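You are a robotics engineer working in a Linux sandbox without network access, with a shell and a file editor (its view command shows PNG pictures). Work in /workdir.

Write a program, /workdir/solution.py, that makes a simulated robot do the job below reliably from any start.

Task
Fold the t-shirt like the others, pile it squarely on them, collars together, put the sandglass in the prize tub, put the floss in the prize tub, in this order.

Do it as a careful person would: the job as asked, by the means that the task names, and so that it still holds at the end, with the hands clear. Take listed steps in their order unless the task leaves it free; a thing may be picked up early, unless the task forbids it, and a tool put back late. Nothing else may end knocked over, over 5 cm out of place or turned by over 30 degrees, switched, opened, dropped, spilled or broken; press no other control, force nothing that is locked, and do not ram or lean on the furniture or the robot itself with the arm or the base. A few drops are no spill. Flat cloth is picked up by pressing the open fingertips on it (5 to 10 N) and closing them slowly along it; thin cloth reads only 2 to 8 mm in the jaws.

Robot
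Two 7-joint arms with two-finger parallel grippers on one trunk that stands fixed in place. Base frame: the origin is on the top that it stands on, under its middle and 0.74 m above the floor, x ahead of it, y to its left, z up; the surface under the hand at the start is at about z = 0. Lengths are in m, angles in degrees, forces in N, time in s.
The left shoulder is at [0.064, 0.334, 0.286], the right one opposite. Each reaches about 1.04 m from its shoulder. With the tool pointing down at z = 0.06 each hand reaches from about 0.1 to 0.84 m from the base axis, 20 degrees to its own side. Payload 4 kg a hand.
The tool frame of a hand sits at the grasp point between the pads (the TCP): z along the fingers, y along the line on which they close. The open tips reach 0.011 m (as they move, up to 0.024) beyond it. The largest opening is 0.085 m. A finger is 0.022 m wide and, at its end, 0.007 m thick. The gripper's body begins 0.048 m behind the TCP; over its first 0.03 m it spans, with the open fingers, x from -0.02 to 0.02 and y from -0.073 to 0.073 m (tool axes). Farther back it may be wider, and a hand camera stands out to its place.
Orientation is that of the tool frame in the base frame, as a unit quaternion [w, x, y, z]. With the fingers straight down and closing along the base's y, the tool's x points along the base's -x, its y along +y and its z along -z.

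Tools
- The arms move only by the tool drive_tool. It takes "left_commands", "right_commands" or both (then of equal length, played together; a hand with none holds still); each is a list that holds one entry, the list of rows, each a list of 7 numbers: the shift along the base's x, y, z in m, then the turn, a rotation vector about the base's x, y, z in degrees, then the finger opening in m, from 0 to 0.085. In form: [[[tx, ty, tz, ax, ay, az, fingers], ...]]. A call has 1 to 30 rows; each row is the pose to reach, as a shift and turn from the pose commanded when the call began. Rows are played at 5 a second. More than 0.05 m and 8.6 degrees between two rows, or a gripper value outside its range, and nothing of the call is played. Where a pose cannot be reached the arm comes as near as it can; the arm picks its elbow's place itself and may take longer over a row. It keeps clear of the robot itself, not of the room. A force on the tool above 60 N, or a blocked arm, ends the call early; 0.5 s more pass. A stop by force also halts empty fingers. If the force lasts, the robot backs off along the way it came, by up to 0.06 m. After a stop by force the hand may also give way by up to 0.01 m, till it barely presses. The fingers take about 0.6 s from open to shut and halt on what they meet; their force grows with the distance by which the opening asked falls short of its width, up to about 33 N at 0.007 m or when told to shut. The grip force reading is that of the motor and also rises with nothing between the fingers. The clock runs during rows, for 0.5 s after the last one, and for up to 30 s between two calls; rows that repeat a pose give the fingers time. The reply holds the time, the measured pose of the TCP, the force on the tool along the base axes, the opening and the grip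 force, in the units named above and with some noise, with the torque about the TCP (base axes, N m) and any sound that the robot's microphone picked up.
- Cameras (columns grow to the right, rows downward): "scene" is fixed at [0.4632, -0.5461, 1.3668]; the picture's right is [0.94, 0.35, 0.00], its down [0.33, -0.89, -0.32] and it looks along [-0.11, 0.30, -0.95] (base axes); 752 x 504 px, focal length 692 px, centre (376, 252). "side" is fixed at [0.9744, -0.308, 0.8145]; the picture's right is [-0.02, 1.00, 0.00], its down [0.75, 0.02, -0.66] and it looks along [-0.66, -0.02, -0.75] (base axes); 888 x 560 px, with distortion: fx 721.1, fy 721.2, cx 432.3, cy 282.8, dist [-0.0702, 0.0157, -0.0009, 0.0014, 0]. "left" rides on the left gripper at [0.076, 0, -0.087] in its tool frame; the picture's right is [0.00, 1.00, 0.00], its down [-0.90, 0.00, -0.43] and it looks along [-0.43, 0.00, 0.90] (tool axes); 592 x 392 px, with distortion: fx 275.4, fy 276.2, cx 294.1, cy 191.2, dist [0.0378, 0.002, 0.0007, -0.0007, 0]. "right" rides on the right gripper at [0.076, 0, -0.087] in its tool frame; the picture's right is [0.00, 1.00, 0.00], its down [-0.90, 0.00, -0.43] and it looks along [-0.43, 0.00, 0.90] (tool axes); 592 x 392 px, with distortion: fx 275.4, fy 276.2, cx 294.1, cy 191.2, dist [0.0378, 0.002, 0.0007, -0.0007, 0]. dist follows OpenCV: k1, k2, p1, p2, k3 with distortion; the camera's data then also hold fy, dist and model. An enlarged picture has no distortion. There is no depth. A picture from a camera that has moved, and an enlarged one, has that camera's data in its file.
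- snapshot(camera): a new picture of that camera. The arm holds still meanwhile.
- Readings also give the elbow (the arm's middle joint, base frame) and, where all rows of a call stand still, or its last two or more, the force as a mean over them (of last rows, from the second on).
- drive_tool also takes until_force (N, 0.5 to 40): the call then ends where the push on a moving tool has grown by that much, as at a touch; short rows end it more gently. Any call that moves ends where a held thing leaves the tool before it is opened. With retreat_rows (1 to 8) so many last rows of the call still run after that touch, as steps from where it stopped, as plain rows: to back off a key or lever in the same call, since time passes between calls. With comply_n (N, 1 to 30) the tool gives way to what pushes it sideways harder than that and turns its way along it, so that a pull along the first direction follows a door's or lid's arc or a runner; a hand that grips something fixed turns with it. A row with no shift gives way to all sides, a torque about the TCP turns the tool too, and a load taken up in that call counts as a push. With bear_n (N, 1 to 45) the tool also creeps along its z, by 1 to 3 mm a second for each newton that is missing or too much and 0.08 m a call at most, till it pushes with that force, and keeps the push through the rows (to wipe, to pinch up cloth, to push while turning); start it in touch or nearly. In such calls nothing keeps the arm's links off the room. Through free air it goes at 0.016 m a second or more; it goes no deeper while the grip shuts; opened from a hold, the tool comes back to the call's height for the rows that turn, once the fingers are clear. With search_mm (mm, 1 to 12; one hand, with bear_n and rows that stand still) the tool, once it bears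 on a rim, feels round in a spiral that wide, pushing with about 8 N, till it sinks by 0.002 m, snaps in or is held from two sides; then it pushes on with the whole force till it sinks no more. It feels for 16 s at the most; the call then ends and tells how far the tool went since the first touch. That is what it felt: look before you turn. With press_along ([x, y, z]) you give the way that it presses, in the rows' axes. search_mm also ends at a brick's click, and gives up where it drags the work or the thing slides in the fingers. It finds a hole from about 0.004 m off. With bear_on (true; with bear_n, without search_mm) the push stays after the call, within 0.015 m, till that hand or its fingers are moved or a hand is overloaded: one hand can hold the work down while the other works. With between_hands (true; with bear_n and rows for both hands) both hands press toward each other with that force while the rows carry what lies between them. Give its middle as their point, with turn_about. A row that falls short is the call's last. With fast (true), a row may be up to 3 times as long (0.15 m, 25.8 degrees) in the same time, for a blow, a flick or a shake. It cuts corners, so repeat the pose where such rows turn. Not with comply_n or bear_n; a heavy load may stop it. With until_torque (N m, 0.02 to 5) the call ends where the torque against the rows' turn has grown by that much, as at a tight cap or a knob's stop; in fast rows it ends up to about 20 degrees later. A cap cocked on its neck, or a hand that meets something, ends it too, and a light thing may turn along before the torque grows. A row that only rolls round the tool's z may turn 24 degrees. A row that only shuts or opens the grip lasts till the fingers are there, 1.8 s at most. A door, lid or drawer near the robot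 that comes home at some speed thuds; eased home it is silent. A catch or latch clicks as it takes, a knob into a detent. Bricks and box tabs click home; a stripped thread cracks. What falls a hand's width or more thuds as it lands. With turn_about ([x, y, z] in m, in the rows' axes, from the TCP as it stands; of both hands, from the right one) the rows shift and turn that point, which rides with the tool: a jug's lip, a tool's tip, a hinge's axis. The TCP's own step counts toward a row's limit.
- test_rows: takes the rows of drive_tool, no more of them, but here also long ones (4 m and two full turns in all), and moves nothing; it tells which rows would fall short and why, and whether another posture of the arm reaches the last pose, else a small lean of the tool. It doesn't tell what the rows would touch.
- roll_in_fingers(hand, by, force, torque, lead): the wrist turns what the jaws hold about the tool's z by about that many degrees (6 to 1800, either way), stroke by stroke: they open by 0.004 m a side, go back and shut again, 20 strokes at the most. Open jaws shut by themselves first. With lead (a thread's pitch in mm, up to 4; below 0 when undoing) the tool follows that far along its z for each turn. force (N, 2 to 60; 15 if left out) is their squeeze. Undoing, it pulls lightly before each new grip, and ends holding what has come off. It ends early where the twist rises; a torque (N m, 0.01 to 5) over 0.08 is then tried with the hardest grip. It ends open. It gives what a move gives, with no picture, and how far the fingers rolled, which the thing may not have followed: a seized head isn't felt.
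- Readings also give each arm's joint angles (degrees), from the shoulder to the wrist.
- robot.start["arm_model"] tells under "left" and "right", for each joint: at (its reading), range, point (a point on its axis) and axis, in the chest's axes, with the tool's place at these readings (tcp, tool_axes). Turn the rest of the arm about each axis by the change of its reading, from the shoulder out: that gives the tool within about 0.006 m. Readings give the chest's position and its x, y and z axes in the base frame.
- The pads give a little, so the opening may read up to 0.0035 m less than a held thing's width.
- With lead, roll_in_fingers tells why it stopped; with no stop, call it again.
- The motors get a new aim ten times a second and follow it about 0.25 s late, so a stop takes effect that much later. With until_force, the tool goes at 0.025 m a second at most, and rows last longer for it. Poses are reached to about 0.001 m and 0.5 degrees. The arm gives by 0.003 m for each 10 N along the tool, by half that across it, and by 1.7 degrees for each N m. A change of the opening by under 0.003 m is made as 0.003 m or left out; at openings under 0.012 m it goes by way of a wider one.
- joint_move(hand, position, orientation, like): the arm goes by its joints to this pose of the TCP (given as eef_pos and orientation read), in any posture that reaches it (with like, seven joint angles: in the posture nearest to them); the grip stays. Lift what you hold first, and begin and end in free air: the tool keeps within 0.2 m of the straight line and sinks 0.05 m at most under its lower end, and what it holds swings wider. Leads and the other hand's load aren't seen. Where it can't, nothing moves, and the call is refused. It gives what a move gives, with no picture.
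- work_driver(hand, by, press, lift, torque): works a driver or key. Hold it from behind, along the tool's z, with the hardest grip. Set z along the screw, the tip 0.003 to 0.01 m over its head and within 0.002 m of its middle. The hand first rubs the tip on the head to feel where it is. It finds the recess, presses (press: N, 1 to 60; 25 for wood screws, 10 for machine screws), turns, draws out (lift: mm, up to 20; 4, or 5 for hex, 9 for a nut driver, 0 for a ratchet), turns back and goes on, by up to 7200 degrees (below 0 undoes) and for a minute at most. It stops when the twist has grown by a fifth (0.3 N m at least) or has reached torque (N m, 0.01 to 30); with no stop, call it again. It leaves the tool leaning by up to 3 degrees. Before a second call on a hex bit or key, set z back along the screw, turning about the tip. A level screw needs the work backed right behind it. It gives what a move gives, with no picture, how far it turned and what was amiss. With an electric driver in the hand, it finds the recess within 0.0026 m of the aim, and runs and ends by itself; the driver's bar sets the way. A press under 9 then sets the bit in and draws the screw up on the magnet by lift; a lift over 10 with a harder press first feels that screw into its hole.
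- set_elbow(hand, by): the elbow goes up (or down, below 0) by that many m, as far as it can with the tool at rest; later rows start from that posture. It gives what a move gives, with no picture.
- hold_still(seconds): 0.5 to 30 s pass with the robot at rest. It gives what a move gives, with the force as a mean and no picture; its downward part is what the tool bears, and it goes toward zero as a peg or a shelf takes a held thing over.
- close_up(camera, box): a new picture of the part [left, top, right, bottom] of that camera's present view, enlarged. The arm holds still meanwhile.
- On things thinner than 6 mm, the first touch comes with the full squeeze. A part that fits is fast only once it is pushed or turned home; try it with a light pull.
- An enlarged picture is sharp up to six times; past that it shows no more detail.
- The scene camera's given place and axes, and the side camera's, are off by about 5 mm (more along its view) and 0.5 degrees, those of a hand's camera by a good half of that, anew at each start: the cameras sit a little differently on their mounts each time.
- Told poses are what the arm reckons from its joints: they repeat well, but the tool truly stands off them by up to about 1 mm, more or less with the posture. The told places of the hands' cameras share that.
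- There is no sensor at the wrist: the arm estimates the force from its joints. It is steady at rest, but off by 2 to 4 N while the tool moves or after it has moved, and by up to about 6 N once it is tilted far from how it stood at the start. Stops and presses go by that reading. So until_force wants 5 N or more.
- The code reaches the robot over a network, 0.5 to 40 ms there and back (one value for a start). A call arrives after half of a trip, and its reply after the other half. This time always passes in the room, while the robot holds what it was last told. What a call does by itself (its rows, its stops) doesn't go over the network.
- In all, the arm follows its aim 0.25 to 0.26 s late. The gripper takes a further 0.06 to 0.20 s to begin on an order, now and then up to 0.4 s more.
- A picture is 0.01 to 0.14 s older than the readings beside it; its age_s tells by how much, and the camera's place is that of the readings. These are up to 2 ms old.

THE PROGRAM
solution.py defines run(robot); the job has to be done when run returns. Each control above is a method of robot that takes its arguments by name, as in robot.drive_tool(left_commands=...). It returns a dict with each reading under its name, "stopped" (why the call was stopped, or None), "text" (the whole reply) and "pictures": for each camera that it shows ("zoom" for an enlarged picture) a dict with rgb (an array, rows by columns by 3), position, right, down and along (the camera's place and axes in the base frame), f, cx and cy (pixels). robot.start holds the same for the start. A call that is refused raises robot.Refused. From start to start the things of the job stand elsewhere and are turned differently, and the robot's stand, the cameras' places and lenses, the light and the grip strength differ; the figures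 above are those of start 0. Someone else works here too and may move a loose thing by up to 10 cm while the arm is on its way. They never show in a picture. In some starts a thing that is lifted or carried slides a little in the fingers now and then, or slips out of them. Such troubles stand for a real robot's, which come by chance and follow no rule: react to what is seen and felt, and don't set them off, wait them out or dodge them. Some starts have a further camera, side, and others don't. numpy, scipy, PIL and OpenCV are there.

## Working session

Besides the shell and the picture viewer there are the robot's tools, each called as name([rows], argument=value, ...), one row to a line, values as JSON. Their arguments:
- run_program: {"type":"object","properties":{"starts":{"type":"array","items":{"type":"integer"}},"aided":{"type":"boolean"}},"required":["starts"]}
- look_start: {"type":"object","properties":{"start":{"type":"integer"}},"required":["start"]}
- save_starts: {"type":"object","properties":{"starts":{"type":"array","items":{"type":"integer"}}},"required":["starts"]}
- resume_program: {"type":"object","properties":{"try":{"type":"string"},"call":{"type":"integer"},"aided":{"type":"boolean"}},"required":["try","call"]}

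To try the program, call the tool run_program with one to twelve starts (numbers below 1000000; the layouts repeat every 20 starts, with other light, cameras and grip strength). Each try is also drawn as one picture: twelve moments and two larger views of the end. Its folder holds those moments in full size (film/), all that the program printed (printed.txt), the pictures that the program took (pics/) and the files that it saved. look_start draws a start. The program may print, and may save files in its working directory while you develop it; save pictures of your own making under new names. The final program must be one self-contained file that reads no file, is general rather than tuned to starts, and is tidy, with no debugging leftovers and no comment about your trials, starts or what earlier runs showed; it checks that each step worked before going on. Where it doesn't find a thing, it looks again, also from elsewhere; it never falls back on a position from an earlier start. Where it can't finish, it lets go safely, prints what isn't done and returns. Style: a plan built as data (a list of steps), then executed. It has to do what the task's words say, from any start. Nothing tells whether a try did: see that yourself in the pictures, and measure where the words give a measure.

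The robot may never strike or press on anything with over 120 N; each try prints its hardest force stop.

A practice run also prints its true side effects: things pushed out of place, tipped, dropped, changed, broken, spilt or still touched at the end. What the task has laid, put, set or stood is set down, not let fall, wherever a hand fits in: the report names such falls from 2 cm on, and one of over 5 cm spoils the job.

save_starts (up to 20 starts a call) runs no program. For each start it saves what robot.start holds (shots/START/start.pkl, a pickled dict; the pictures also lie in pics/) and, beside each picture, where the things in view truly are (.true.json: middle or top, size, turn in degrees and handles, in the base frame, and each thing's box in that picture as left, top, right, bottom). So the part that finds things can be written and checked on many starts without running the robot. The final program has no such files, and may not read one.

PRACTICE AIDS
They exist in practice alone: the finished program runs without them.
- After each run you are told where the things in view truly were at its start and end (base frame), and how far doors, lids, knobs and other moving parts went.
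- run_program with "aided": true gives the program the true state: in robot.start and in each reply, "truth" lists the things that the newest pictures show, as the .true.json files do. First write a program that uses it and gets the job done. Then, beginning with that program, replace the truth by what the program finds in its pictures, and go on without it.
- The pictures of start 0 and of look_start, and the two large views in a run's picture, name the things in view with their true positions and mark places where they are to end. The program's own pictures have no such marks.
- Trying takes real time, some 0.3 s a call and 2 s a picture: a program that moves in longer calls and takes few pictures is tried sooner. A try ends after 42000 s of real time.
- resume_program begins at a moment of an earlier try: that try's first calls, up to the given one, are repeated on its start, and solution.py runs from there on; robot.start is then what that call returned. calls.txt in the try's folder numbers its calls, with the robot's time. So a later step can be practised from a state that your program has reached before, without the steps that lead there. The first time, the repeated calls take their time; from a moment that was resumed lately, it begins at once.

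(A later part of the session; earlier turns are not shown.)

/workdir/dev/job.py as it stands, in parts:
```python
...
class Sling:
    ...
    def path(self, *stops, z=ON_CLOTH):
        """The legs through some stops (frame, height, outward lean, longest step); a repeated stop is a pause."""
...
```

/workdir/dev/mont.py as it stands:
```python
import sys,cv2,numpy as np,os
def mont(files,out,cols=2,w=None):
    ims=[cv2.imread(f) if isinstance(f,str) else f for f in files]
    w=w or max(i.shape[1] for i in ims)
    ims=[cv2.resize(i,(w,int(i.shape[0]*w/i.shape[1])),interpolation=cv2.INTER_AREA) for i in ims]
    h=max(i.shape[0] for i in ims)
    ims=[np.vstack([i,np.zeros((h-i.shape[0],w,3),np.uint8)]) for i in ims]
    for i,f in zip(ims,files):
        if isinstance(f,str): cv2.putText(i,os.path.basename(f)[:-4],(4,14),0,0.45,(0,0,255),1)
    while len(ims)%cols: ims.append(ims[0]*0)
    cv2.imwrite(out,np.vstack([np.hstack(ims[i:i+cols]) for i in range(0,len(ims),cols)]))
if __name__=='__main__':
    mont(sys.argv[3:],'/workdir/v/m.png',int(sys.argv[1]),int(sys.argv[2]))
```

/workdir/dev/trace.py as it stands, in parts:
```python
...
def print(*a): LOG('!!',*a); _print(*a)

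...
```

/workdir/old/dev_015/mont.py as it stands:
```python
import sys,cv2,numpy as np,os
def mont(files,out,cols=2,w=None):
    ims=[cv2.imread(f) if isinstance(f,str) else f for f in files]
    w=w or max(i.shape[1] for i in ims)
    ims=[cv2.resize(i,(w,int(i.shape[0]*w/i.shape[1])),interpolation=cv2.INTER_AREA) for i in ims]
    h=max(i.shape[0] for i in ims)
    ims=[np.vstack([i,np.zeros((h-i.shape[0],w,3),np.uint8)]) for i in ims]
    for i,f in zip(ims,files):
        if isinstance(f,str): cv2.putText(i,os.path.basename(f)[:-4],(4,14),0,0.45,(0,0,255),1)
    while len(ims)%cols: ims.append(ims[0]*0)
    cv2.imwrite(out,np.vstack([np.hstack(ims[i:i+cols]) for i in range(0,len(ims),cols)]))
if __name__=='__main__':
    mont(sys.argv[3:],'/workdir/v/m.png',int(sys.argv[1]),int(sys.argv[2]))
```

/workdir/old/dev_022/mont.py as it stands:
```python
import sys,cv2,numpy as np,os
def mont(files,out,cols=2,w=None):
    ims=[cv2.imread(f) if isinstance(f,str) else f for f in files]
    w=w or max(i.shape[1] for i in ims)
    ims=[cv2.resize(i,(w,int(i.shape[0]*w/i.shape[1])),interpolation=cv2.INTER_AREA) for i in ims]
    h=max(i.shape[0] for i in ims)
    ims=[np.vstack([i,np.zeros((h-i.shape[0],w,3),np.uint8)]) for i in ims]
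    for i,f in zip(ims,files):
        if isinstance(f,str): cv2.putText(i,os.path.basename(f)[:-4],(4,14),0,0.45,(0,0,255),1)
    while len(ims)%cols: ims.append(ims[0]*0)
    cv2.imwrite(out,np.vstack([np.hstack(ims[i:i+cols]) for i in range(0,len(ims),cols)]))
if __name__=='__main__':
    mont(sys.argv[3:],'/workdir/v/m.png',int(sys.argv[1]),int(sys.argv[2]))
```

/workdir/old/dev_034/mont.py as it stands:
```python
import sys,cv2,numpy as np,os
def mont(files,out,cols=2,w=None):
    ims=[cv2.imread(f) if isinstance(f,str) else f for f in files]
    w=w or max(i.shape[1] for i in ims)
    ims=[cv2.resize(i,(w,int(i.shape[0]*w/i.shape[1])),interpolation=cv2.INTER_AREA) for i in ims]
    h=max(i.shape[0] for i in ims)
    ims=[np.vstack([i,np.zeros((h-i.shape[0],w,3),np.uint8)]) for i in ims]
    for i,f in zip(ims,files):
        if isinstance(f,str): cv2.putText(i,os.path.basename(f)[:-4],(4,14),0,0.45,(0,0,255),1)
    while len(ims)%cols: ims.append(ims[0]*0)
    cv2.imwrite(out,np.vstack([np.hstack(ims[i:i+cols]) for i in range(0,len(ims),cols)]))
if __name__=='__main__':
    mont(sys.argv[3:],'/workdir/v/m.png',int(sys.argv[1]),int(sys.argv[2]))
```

```bash
cd /workdir; cat dev/crop.py; ls runs/035_start240/pics | grep zoom.png | tail -14; tail -60 runs/035_start240/calls.txt | cut -c1-150
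```

```text
import cv2,glob,sys,numpy as np
sys.path.insert(0,'/workdir/dev')
from mont import mont
ims=[]
for f in sys.argv[3:]:
    im=cv2.imread(f)
    m=(im[...,2].astype(int)-im[...,0]>60); ys,xs=np.nonzero(m); cy,cx=int(ys.mean()),int(xs.mean()); r=int(np.sqrt(m.sum())*0.8)
    im=cv2.copyMakeBorder(im,300,300,300,300,0); im=cv2.resize(im[cy+300-r:cy+300+r,cx+300-r:cx+300+r],(640,640),interpolation=cv2.INTER_CUBIC)
    cv2.putText(im,f.replace('runs/','').replace('pics/',''),(5,25),0,0.8,(0,0,255),2); ims.append(im)
mont(ims,'/workdir/v/m.png',int(sys.argv[1]),int(sys.argv[2]))
133_zoom.png
147_zoom.png
150_zoom.png
169_zoom.png
172_zoom.png
175_zoom.png
178_zoom.png
185_zoom.png
191_zoom.png
194_zoom.png
197_zoom.png
200_zoom.png
206_zoom.png
212_zoom.png
124 208.4 s drive_tool
125 208.4 s close_up
126 208.8 s test_rows
127 211.7 s drive_tool
128 213.7 s set_elbow
129 213.7 s test_rows
130 214.7 s drive_tool
131 217.4 s drive_tool
132 220.0 s drive_tool
133 226.5 s drive_tool
134 230.7 s drive_tool
135 230.8 s test_rows
136 234.8 s drive_tool
137 238.1 s drive_tool
138 238.1 s test_rows
139 241.2 s drive_tool
140 243.3 s set_elbow
141 243.3 s close_up
142 243.5 s test_rows
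143 245.9 s drive_tool
144 245.9 s close_up
145 246.3 s test_rows
146 248.7 s drive_tool
147 248.7 s close_up
148 249.0 s test_rows
149 251.2 s drive_tool
150 251.2 s close_up
151 252.6 s drive_tool
152 255.1 s drive_tool
153 256.4 s drive_tool
154 258.3 s drive_tool
155 260.6 s drive_tool
156 260.6 s close_up
157 265.4 s drive_tool
158 267.0 s drive_tool
159 267.1 s test_rows
160 270.9 s drive_tool
161 270.9 s close_up
162 271.2 s test_rows
163 272.1 s drive_tool
164 272.1 s close_up
165 272.6 s test_rows
166 274.6 s drive_tool
167 274.6 s close_up
168 274.8 s test_rows
169 276.3 s drive_tool
170 276.3 s close_up
171 277.7 s drive_tool
172 280.1 s drive_tool
173 281.6 s drive_tool
174 282.9 s drive_tool
175 284.5 s drive_tool
176 284.6 s close_up
177 289.6 s drive_tool
178 291.0 s drive_tool
179 291.0 s test_rows
180 293.9 s drive_tool
181 293.9 s close_up
182 294.2 s test_rows
183 296.5 s drive_tool
```

```bash
cd /workdir && cat > dev/lastpile.py <<'E'
# the last zoom picture with a large centred orange patch, for each run
import cv2,glob,sys,numpy as np
out=[]
for d in sys.argv[1:]:
    for f in sorted(glob.glob(d+'/pics/*zoom.png'))[::-1]:
        im=cv2.imread(f); m=(im[...,2].astype(int)-im[...,0]>60)
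        h,w=m.shape
        if m[h//3:2*h//3,w//3:2*w//3].mean()>0.25:
            out.append(f); break
print(' '.join(out))
E
F=$(python3 dev/lastpile.py runs/035_start24[0-5]); echo $F; python3 dev/crop.py 3 1800 $F; cp v/m.png v/m1.png; F=$(python3 dev/lastpile.py runs/035_start24[79] runs/035_start25?); echo $F; python3 dev/crop.py 3 1800 $F; cp v/m.png v/m2.png; cat dev/mont.py
```

```text
runs/035_start240/pics/169_zoom.png runs/035_start241/pics/451_zoom.png runs/035_start242/pics/167_zoom.png runs/035_start243/pics/164_zoom.png runs/035_start244/pics/164_zoom.png runs/035_start245/pics/166_zoom.png
runs/035_start247/pics/162_zoom.png runs/035_start249/pics/154_zoom.png runs/035_start250/pics/327_zoom.png runs/035_start253/pics/162_zoom.png runs/035_start255/pics/390_zoom.png runs/035_start257/pics/156_zoom.png
import sys,cv2,numpy as np,os
def mont(files,out,cols=2,w=None):
    ims=[cv2.imread(f) if isinstance(f,str) else f for f in files]
    w=w or max(i.shape[1] for i in ims)
    ims=[cv2.resize(i,(w,int(i.shape[0]*w/i.shape[1])),interpolation=cv2.INTER_AREA) for i in ims]
    h=max(i.shape[0] for i in ims)
    ims=[np.vstack([i,np.zeros((h-i.shape[0],w,3),np.uint8)]) for i in ims]
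    for i,f in zip(ims,files):
        if isinstance(f,str): cv2.putText(i,os.path.basename(f)[:-4],(4,14),0,0.45,(0,0,255),1)
    while len(ims)%cols: ims.append(ims[0]*0)
    cv2.imwrite(out,np.vstack([np.hstack(ims[i:i+cols]) for i in range(0,len(ims),cols)]))
if __name__=='__main__':
    mont(sys.argv[3:],'/workdir/v/m.png',int(sys.argv[1]),int(sys.argv[2]))
```

```bash
cd /workdir && F=$(python3 dev/lastpile.py runs/035_start24[0-5]); python3 dev/crop.py 3 560 $F; cp v/m.png v/m1.png; F=$(python3 dev/lastpile.py runs/035_start24[79] runs/035_start25?); python3 dev/crop.py 3 560 $F; cp v/m.png v/m2.png
```

```text
(no output)
```

View /workdir/v/m1.png

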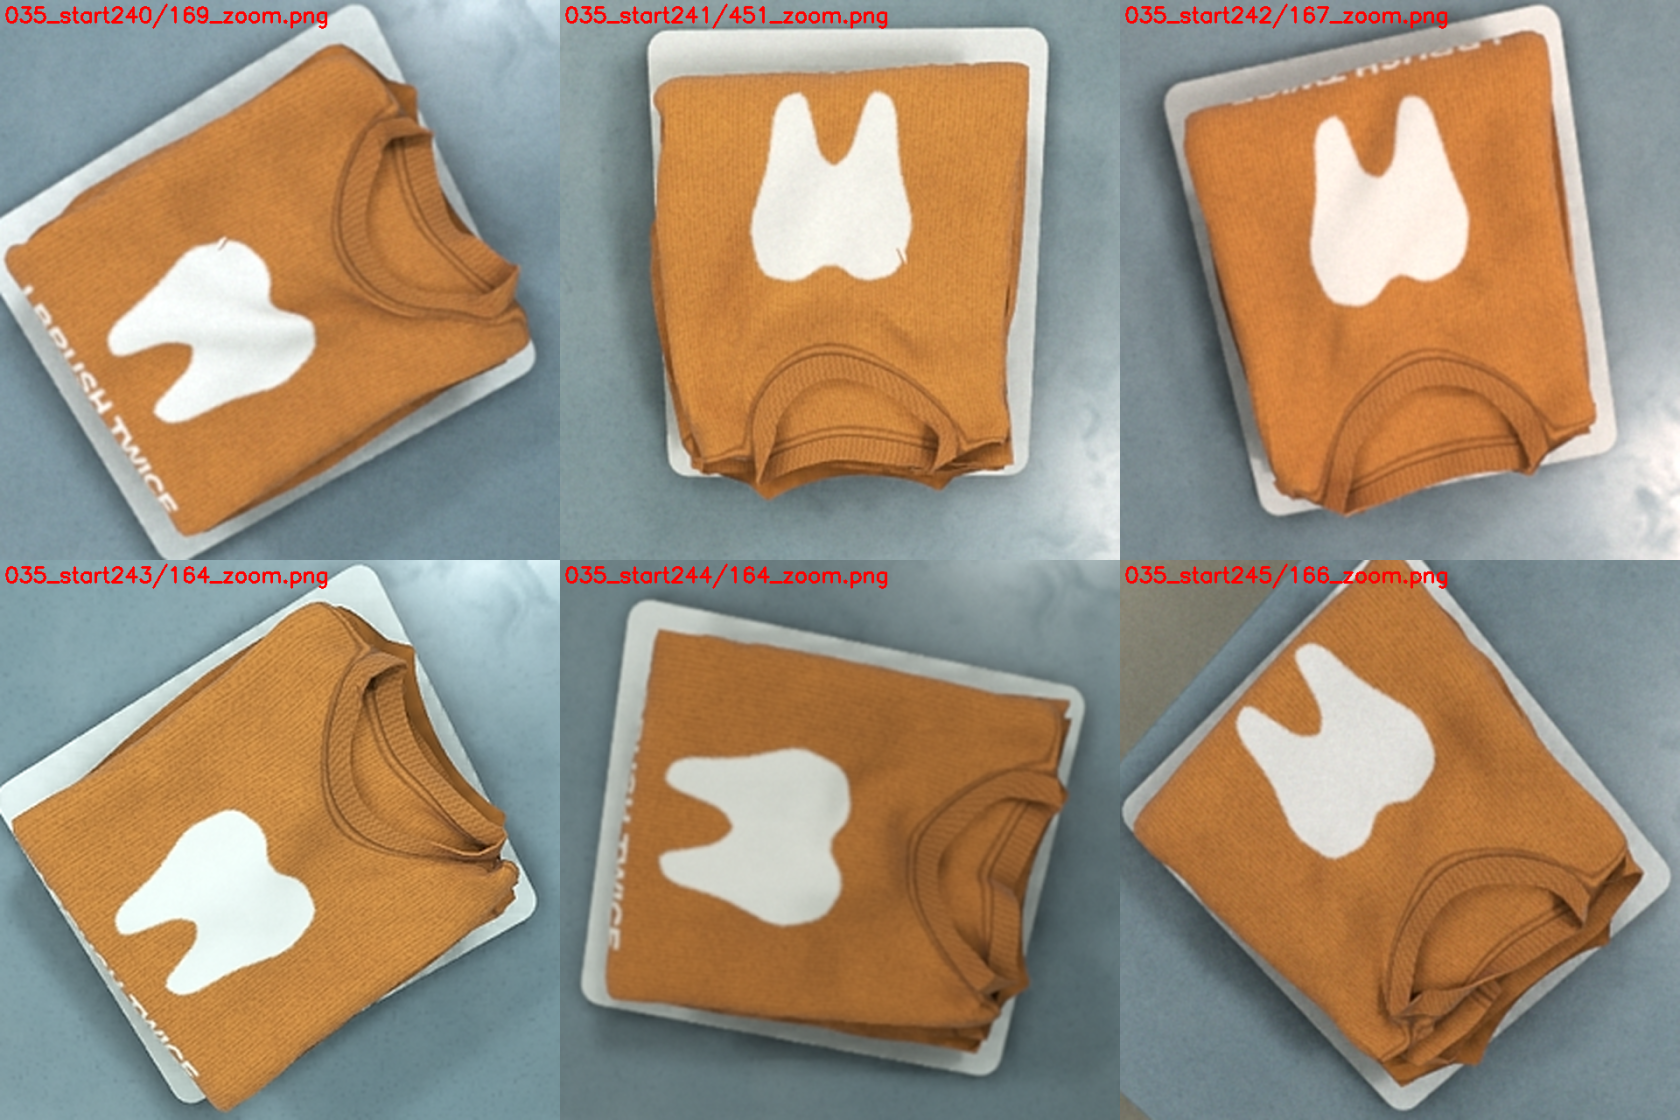

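View /workdir/v/m2.png

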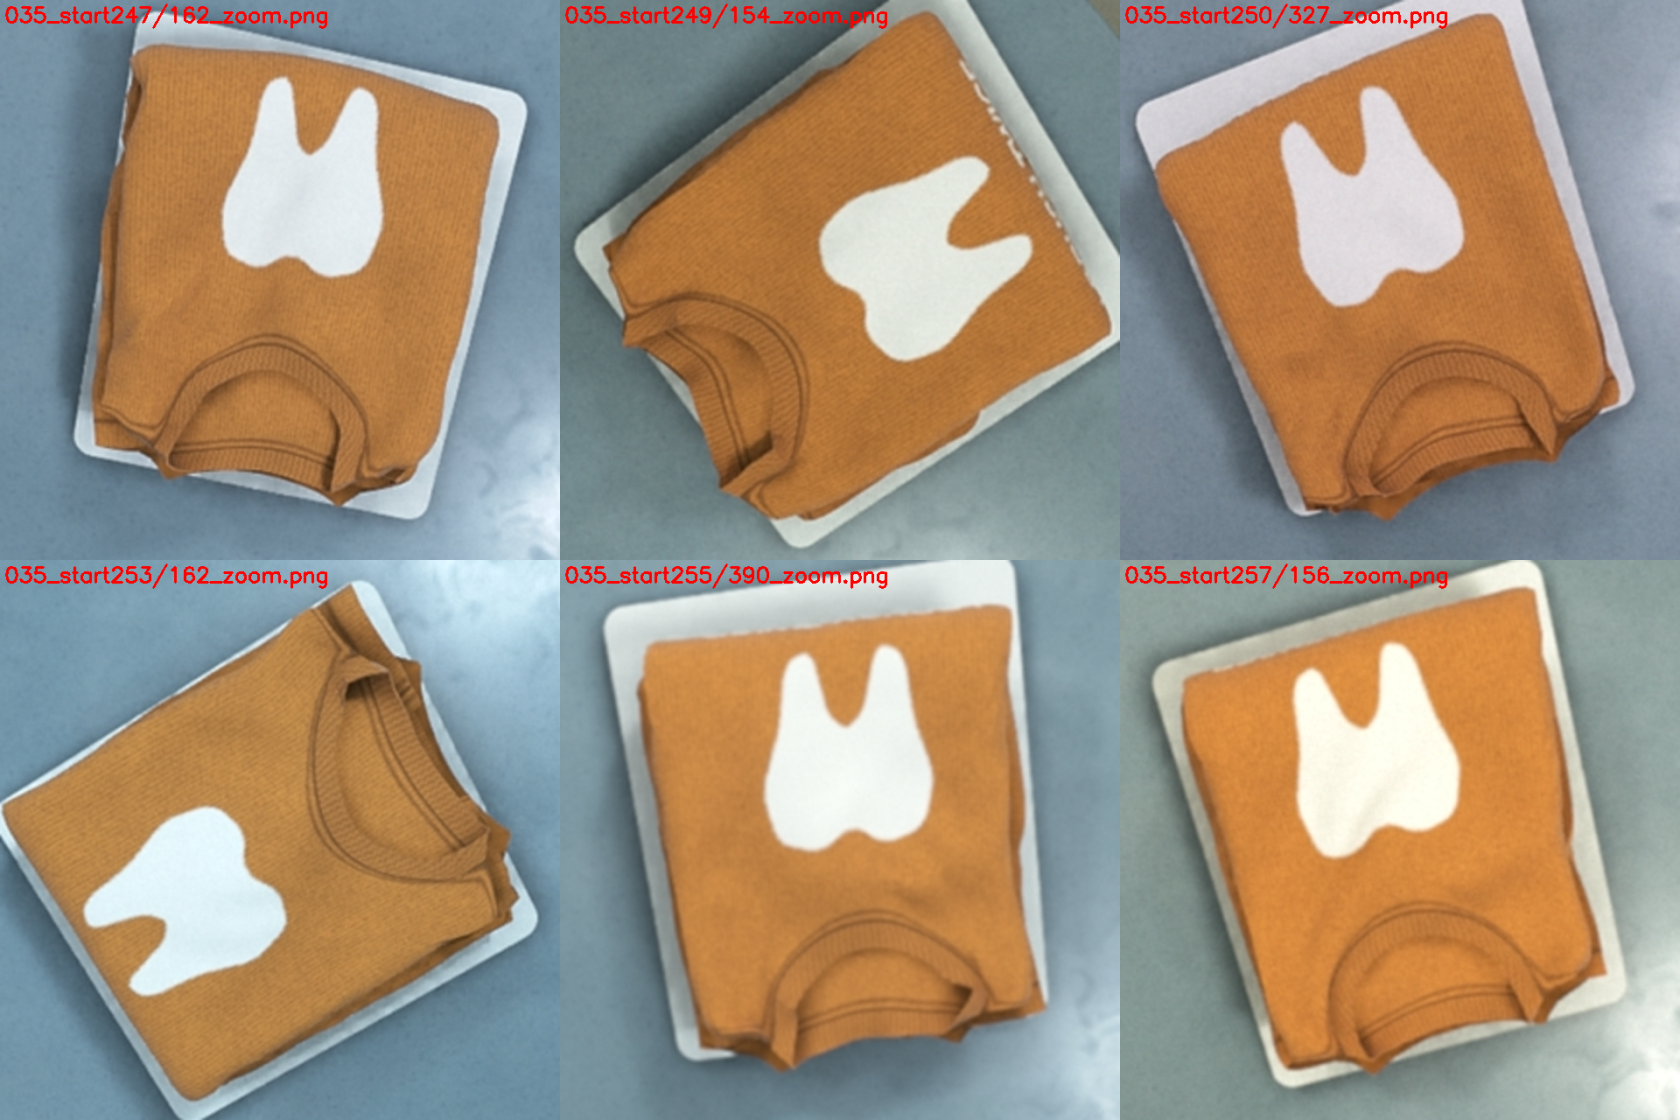

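```bash
cd /workdir && cat > dev/allz.py <<'E'
import cv2,glob,sys,numpy as np
sys.path.insert(0,'/workdir/dev')
from mont import mont
fs=sorted(glob.glob(sys.argv[1]+'/pics/*zoom.png'))[int(sys.argv[2]):int(sys.argv[3])]
mont(fs,'/workdir/v/'+sys.argv[4],6,320)
print(len(fs))
E
python3 dev/allz.py runs/035_start241 0 54 m1.png; python3 dev/allz.py runs/035_start250 0 36 m2.png;  python3 dev/allz.py runs/035_start255 0 42 m3.png
```

```text
54
36
42
```

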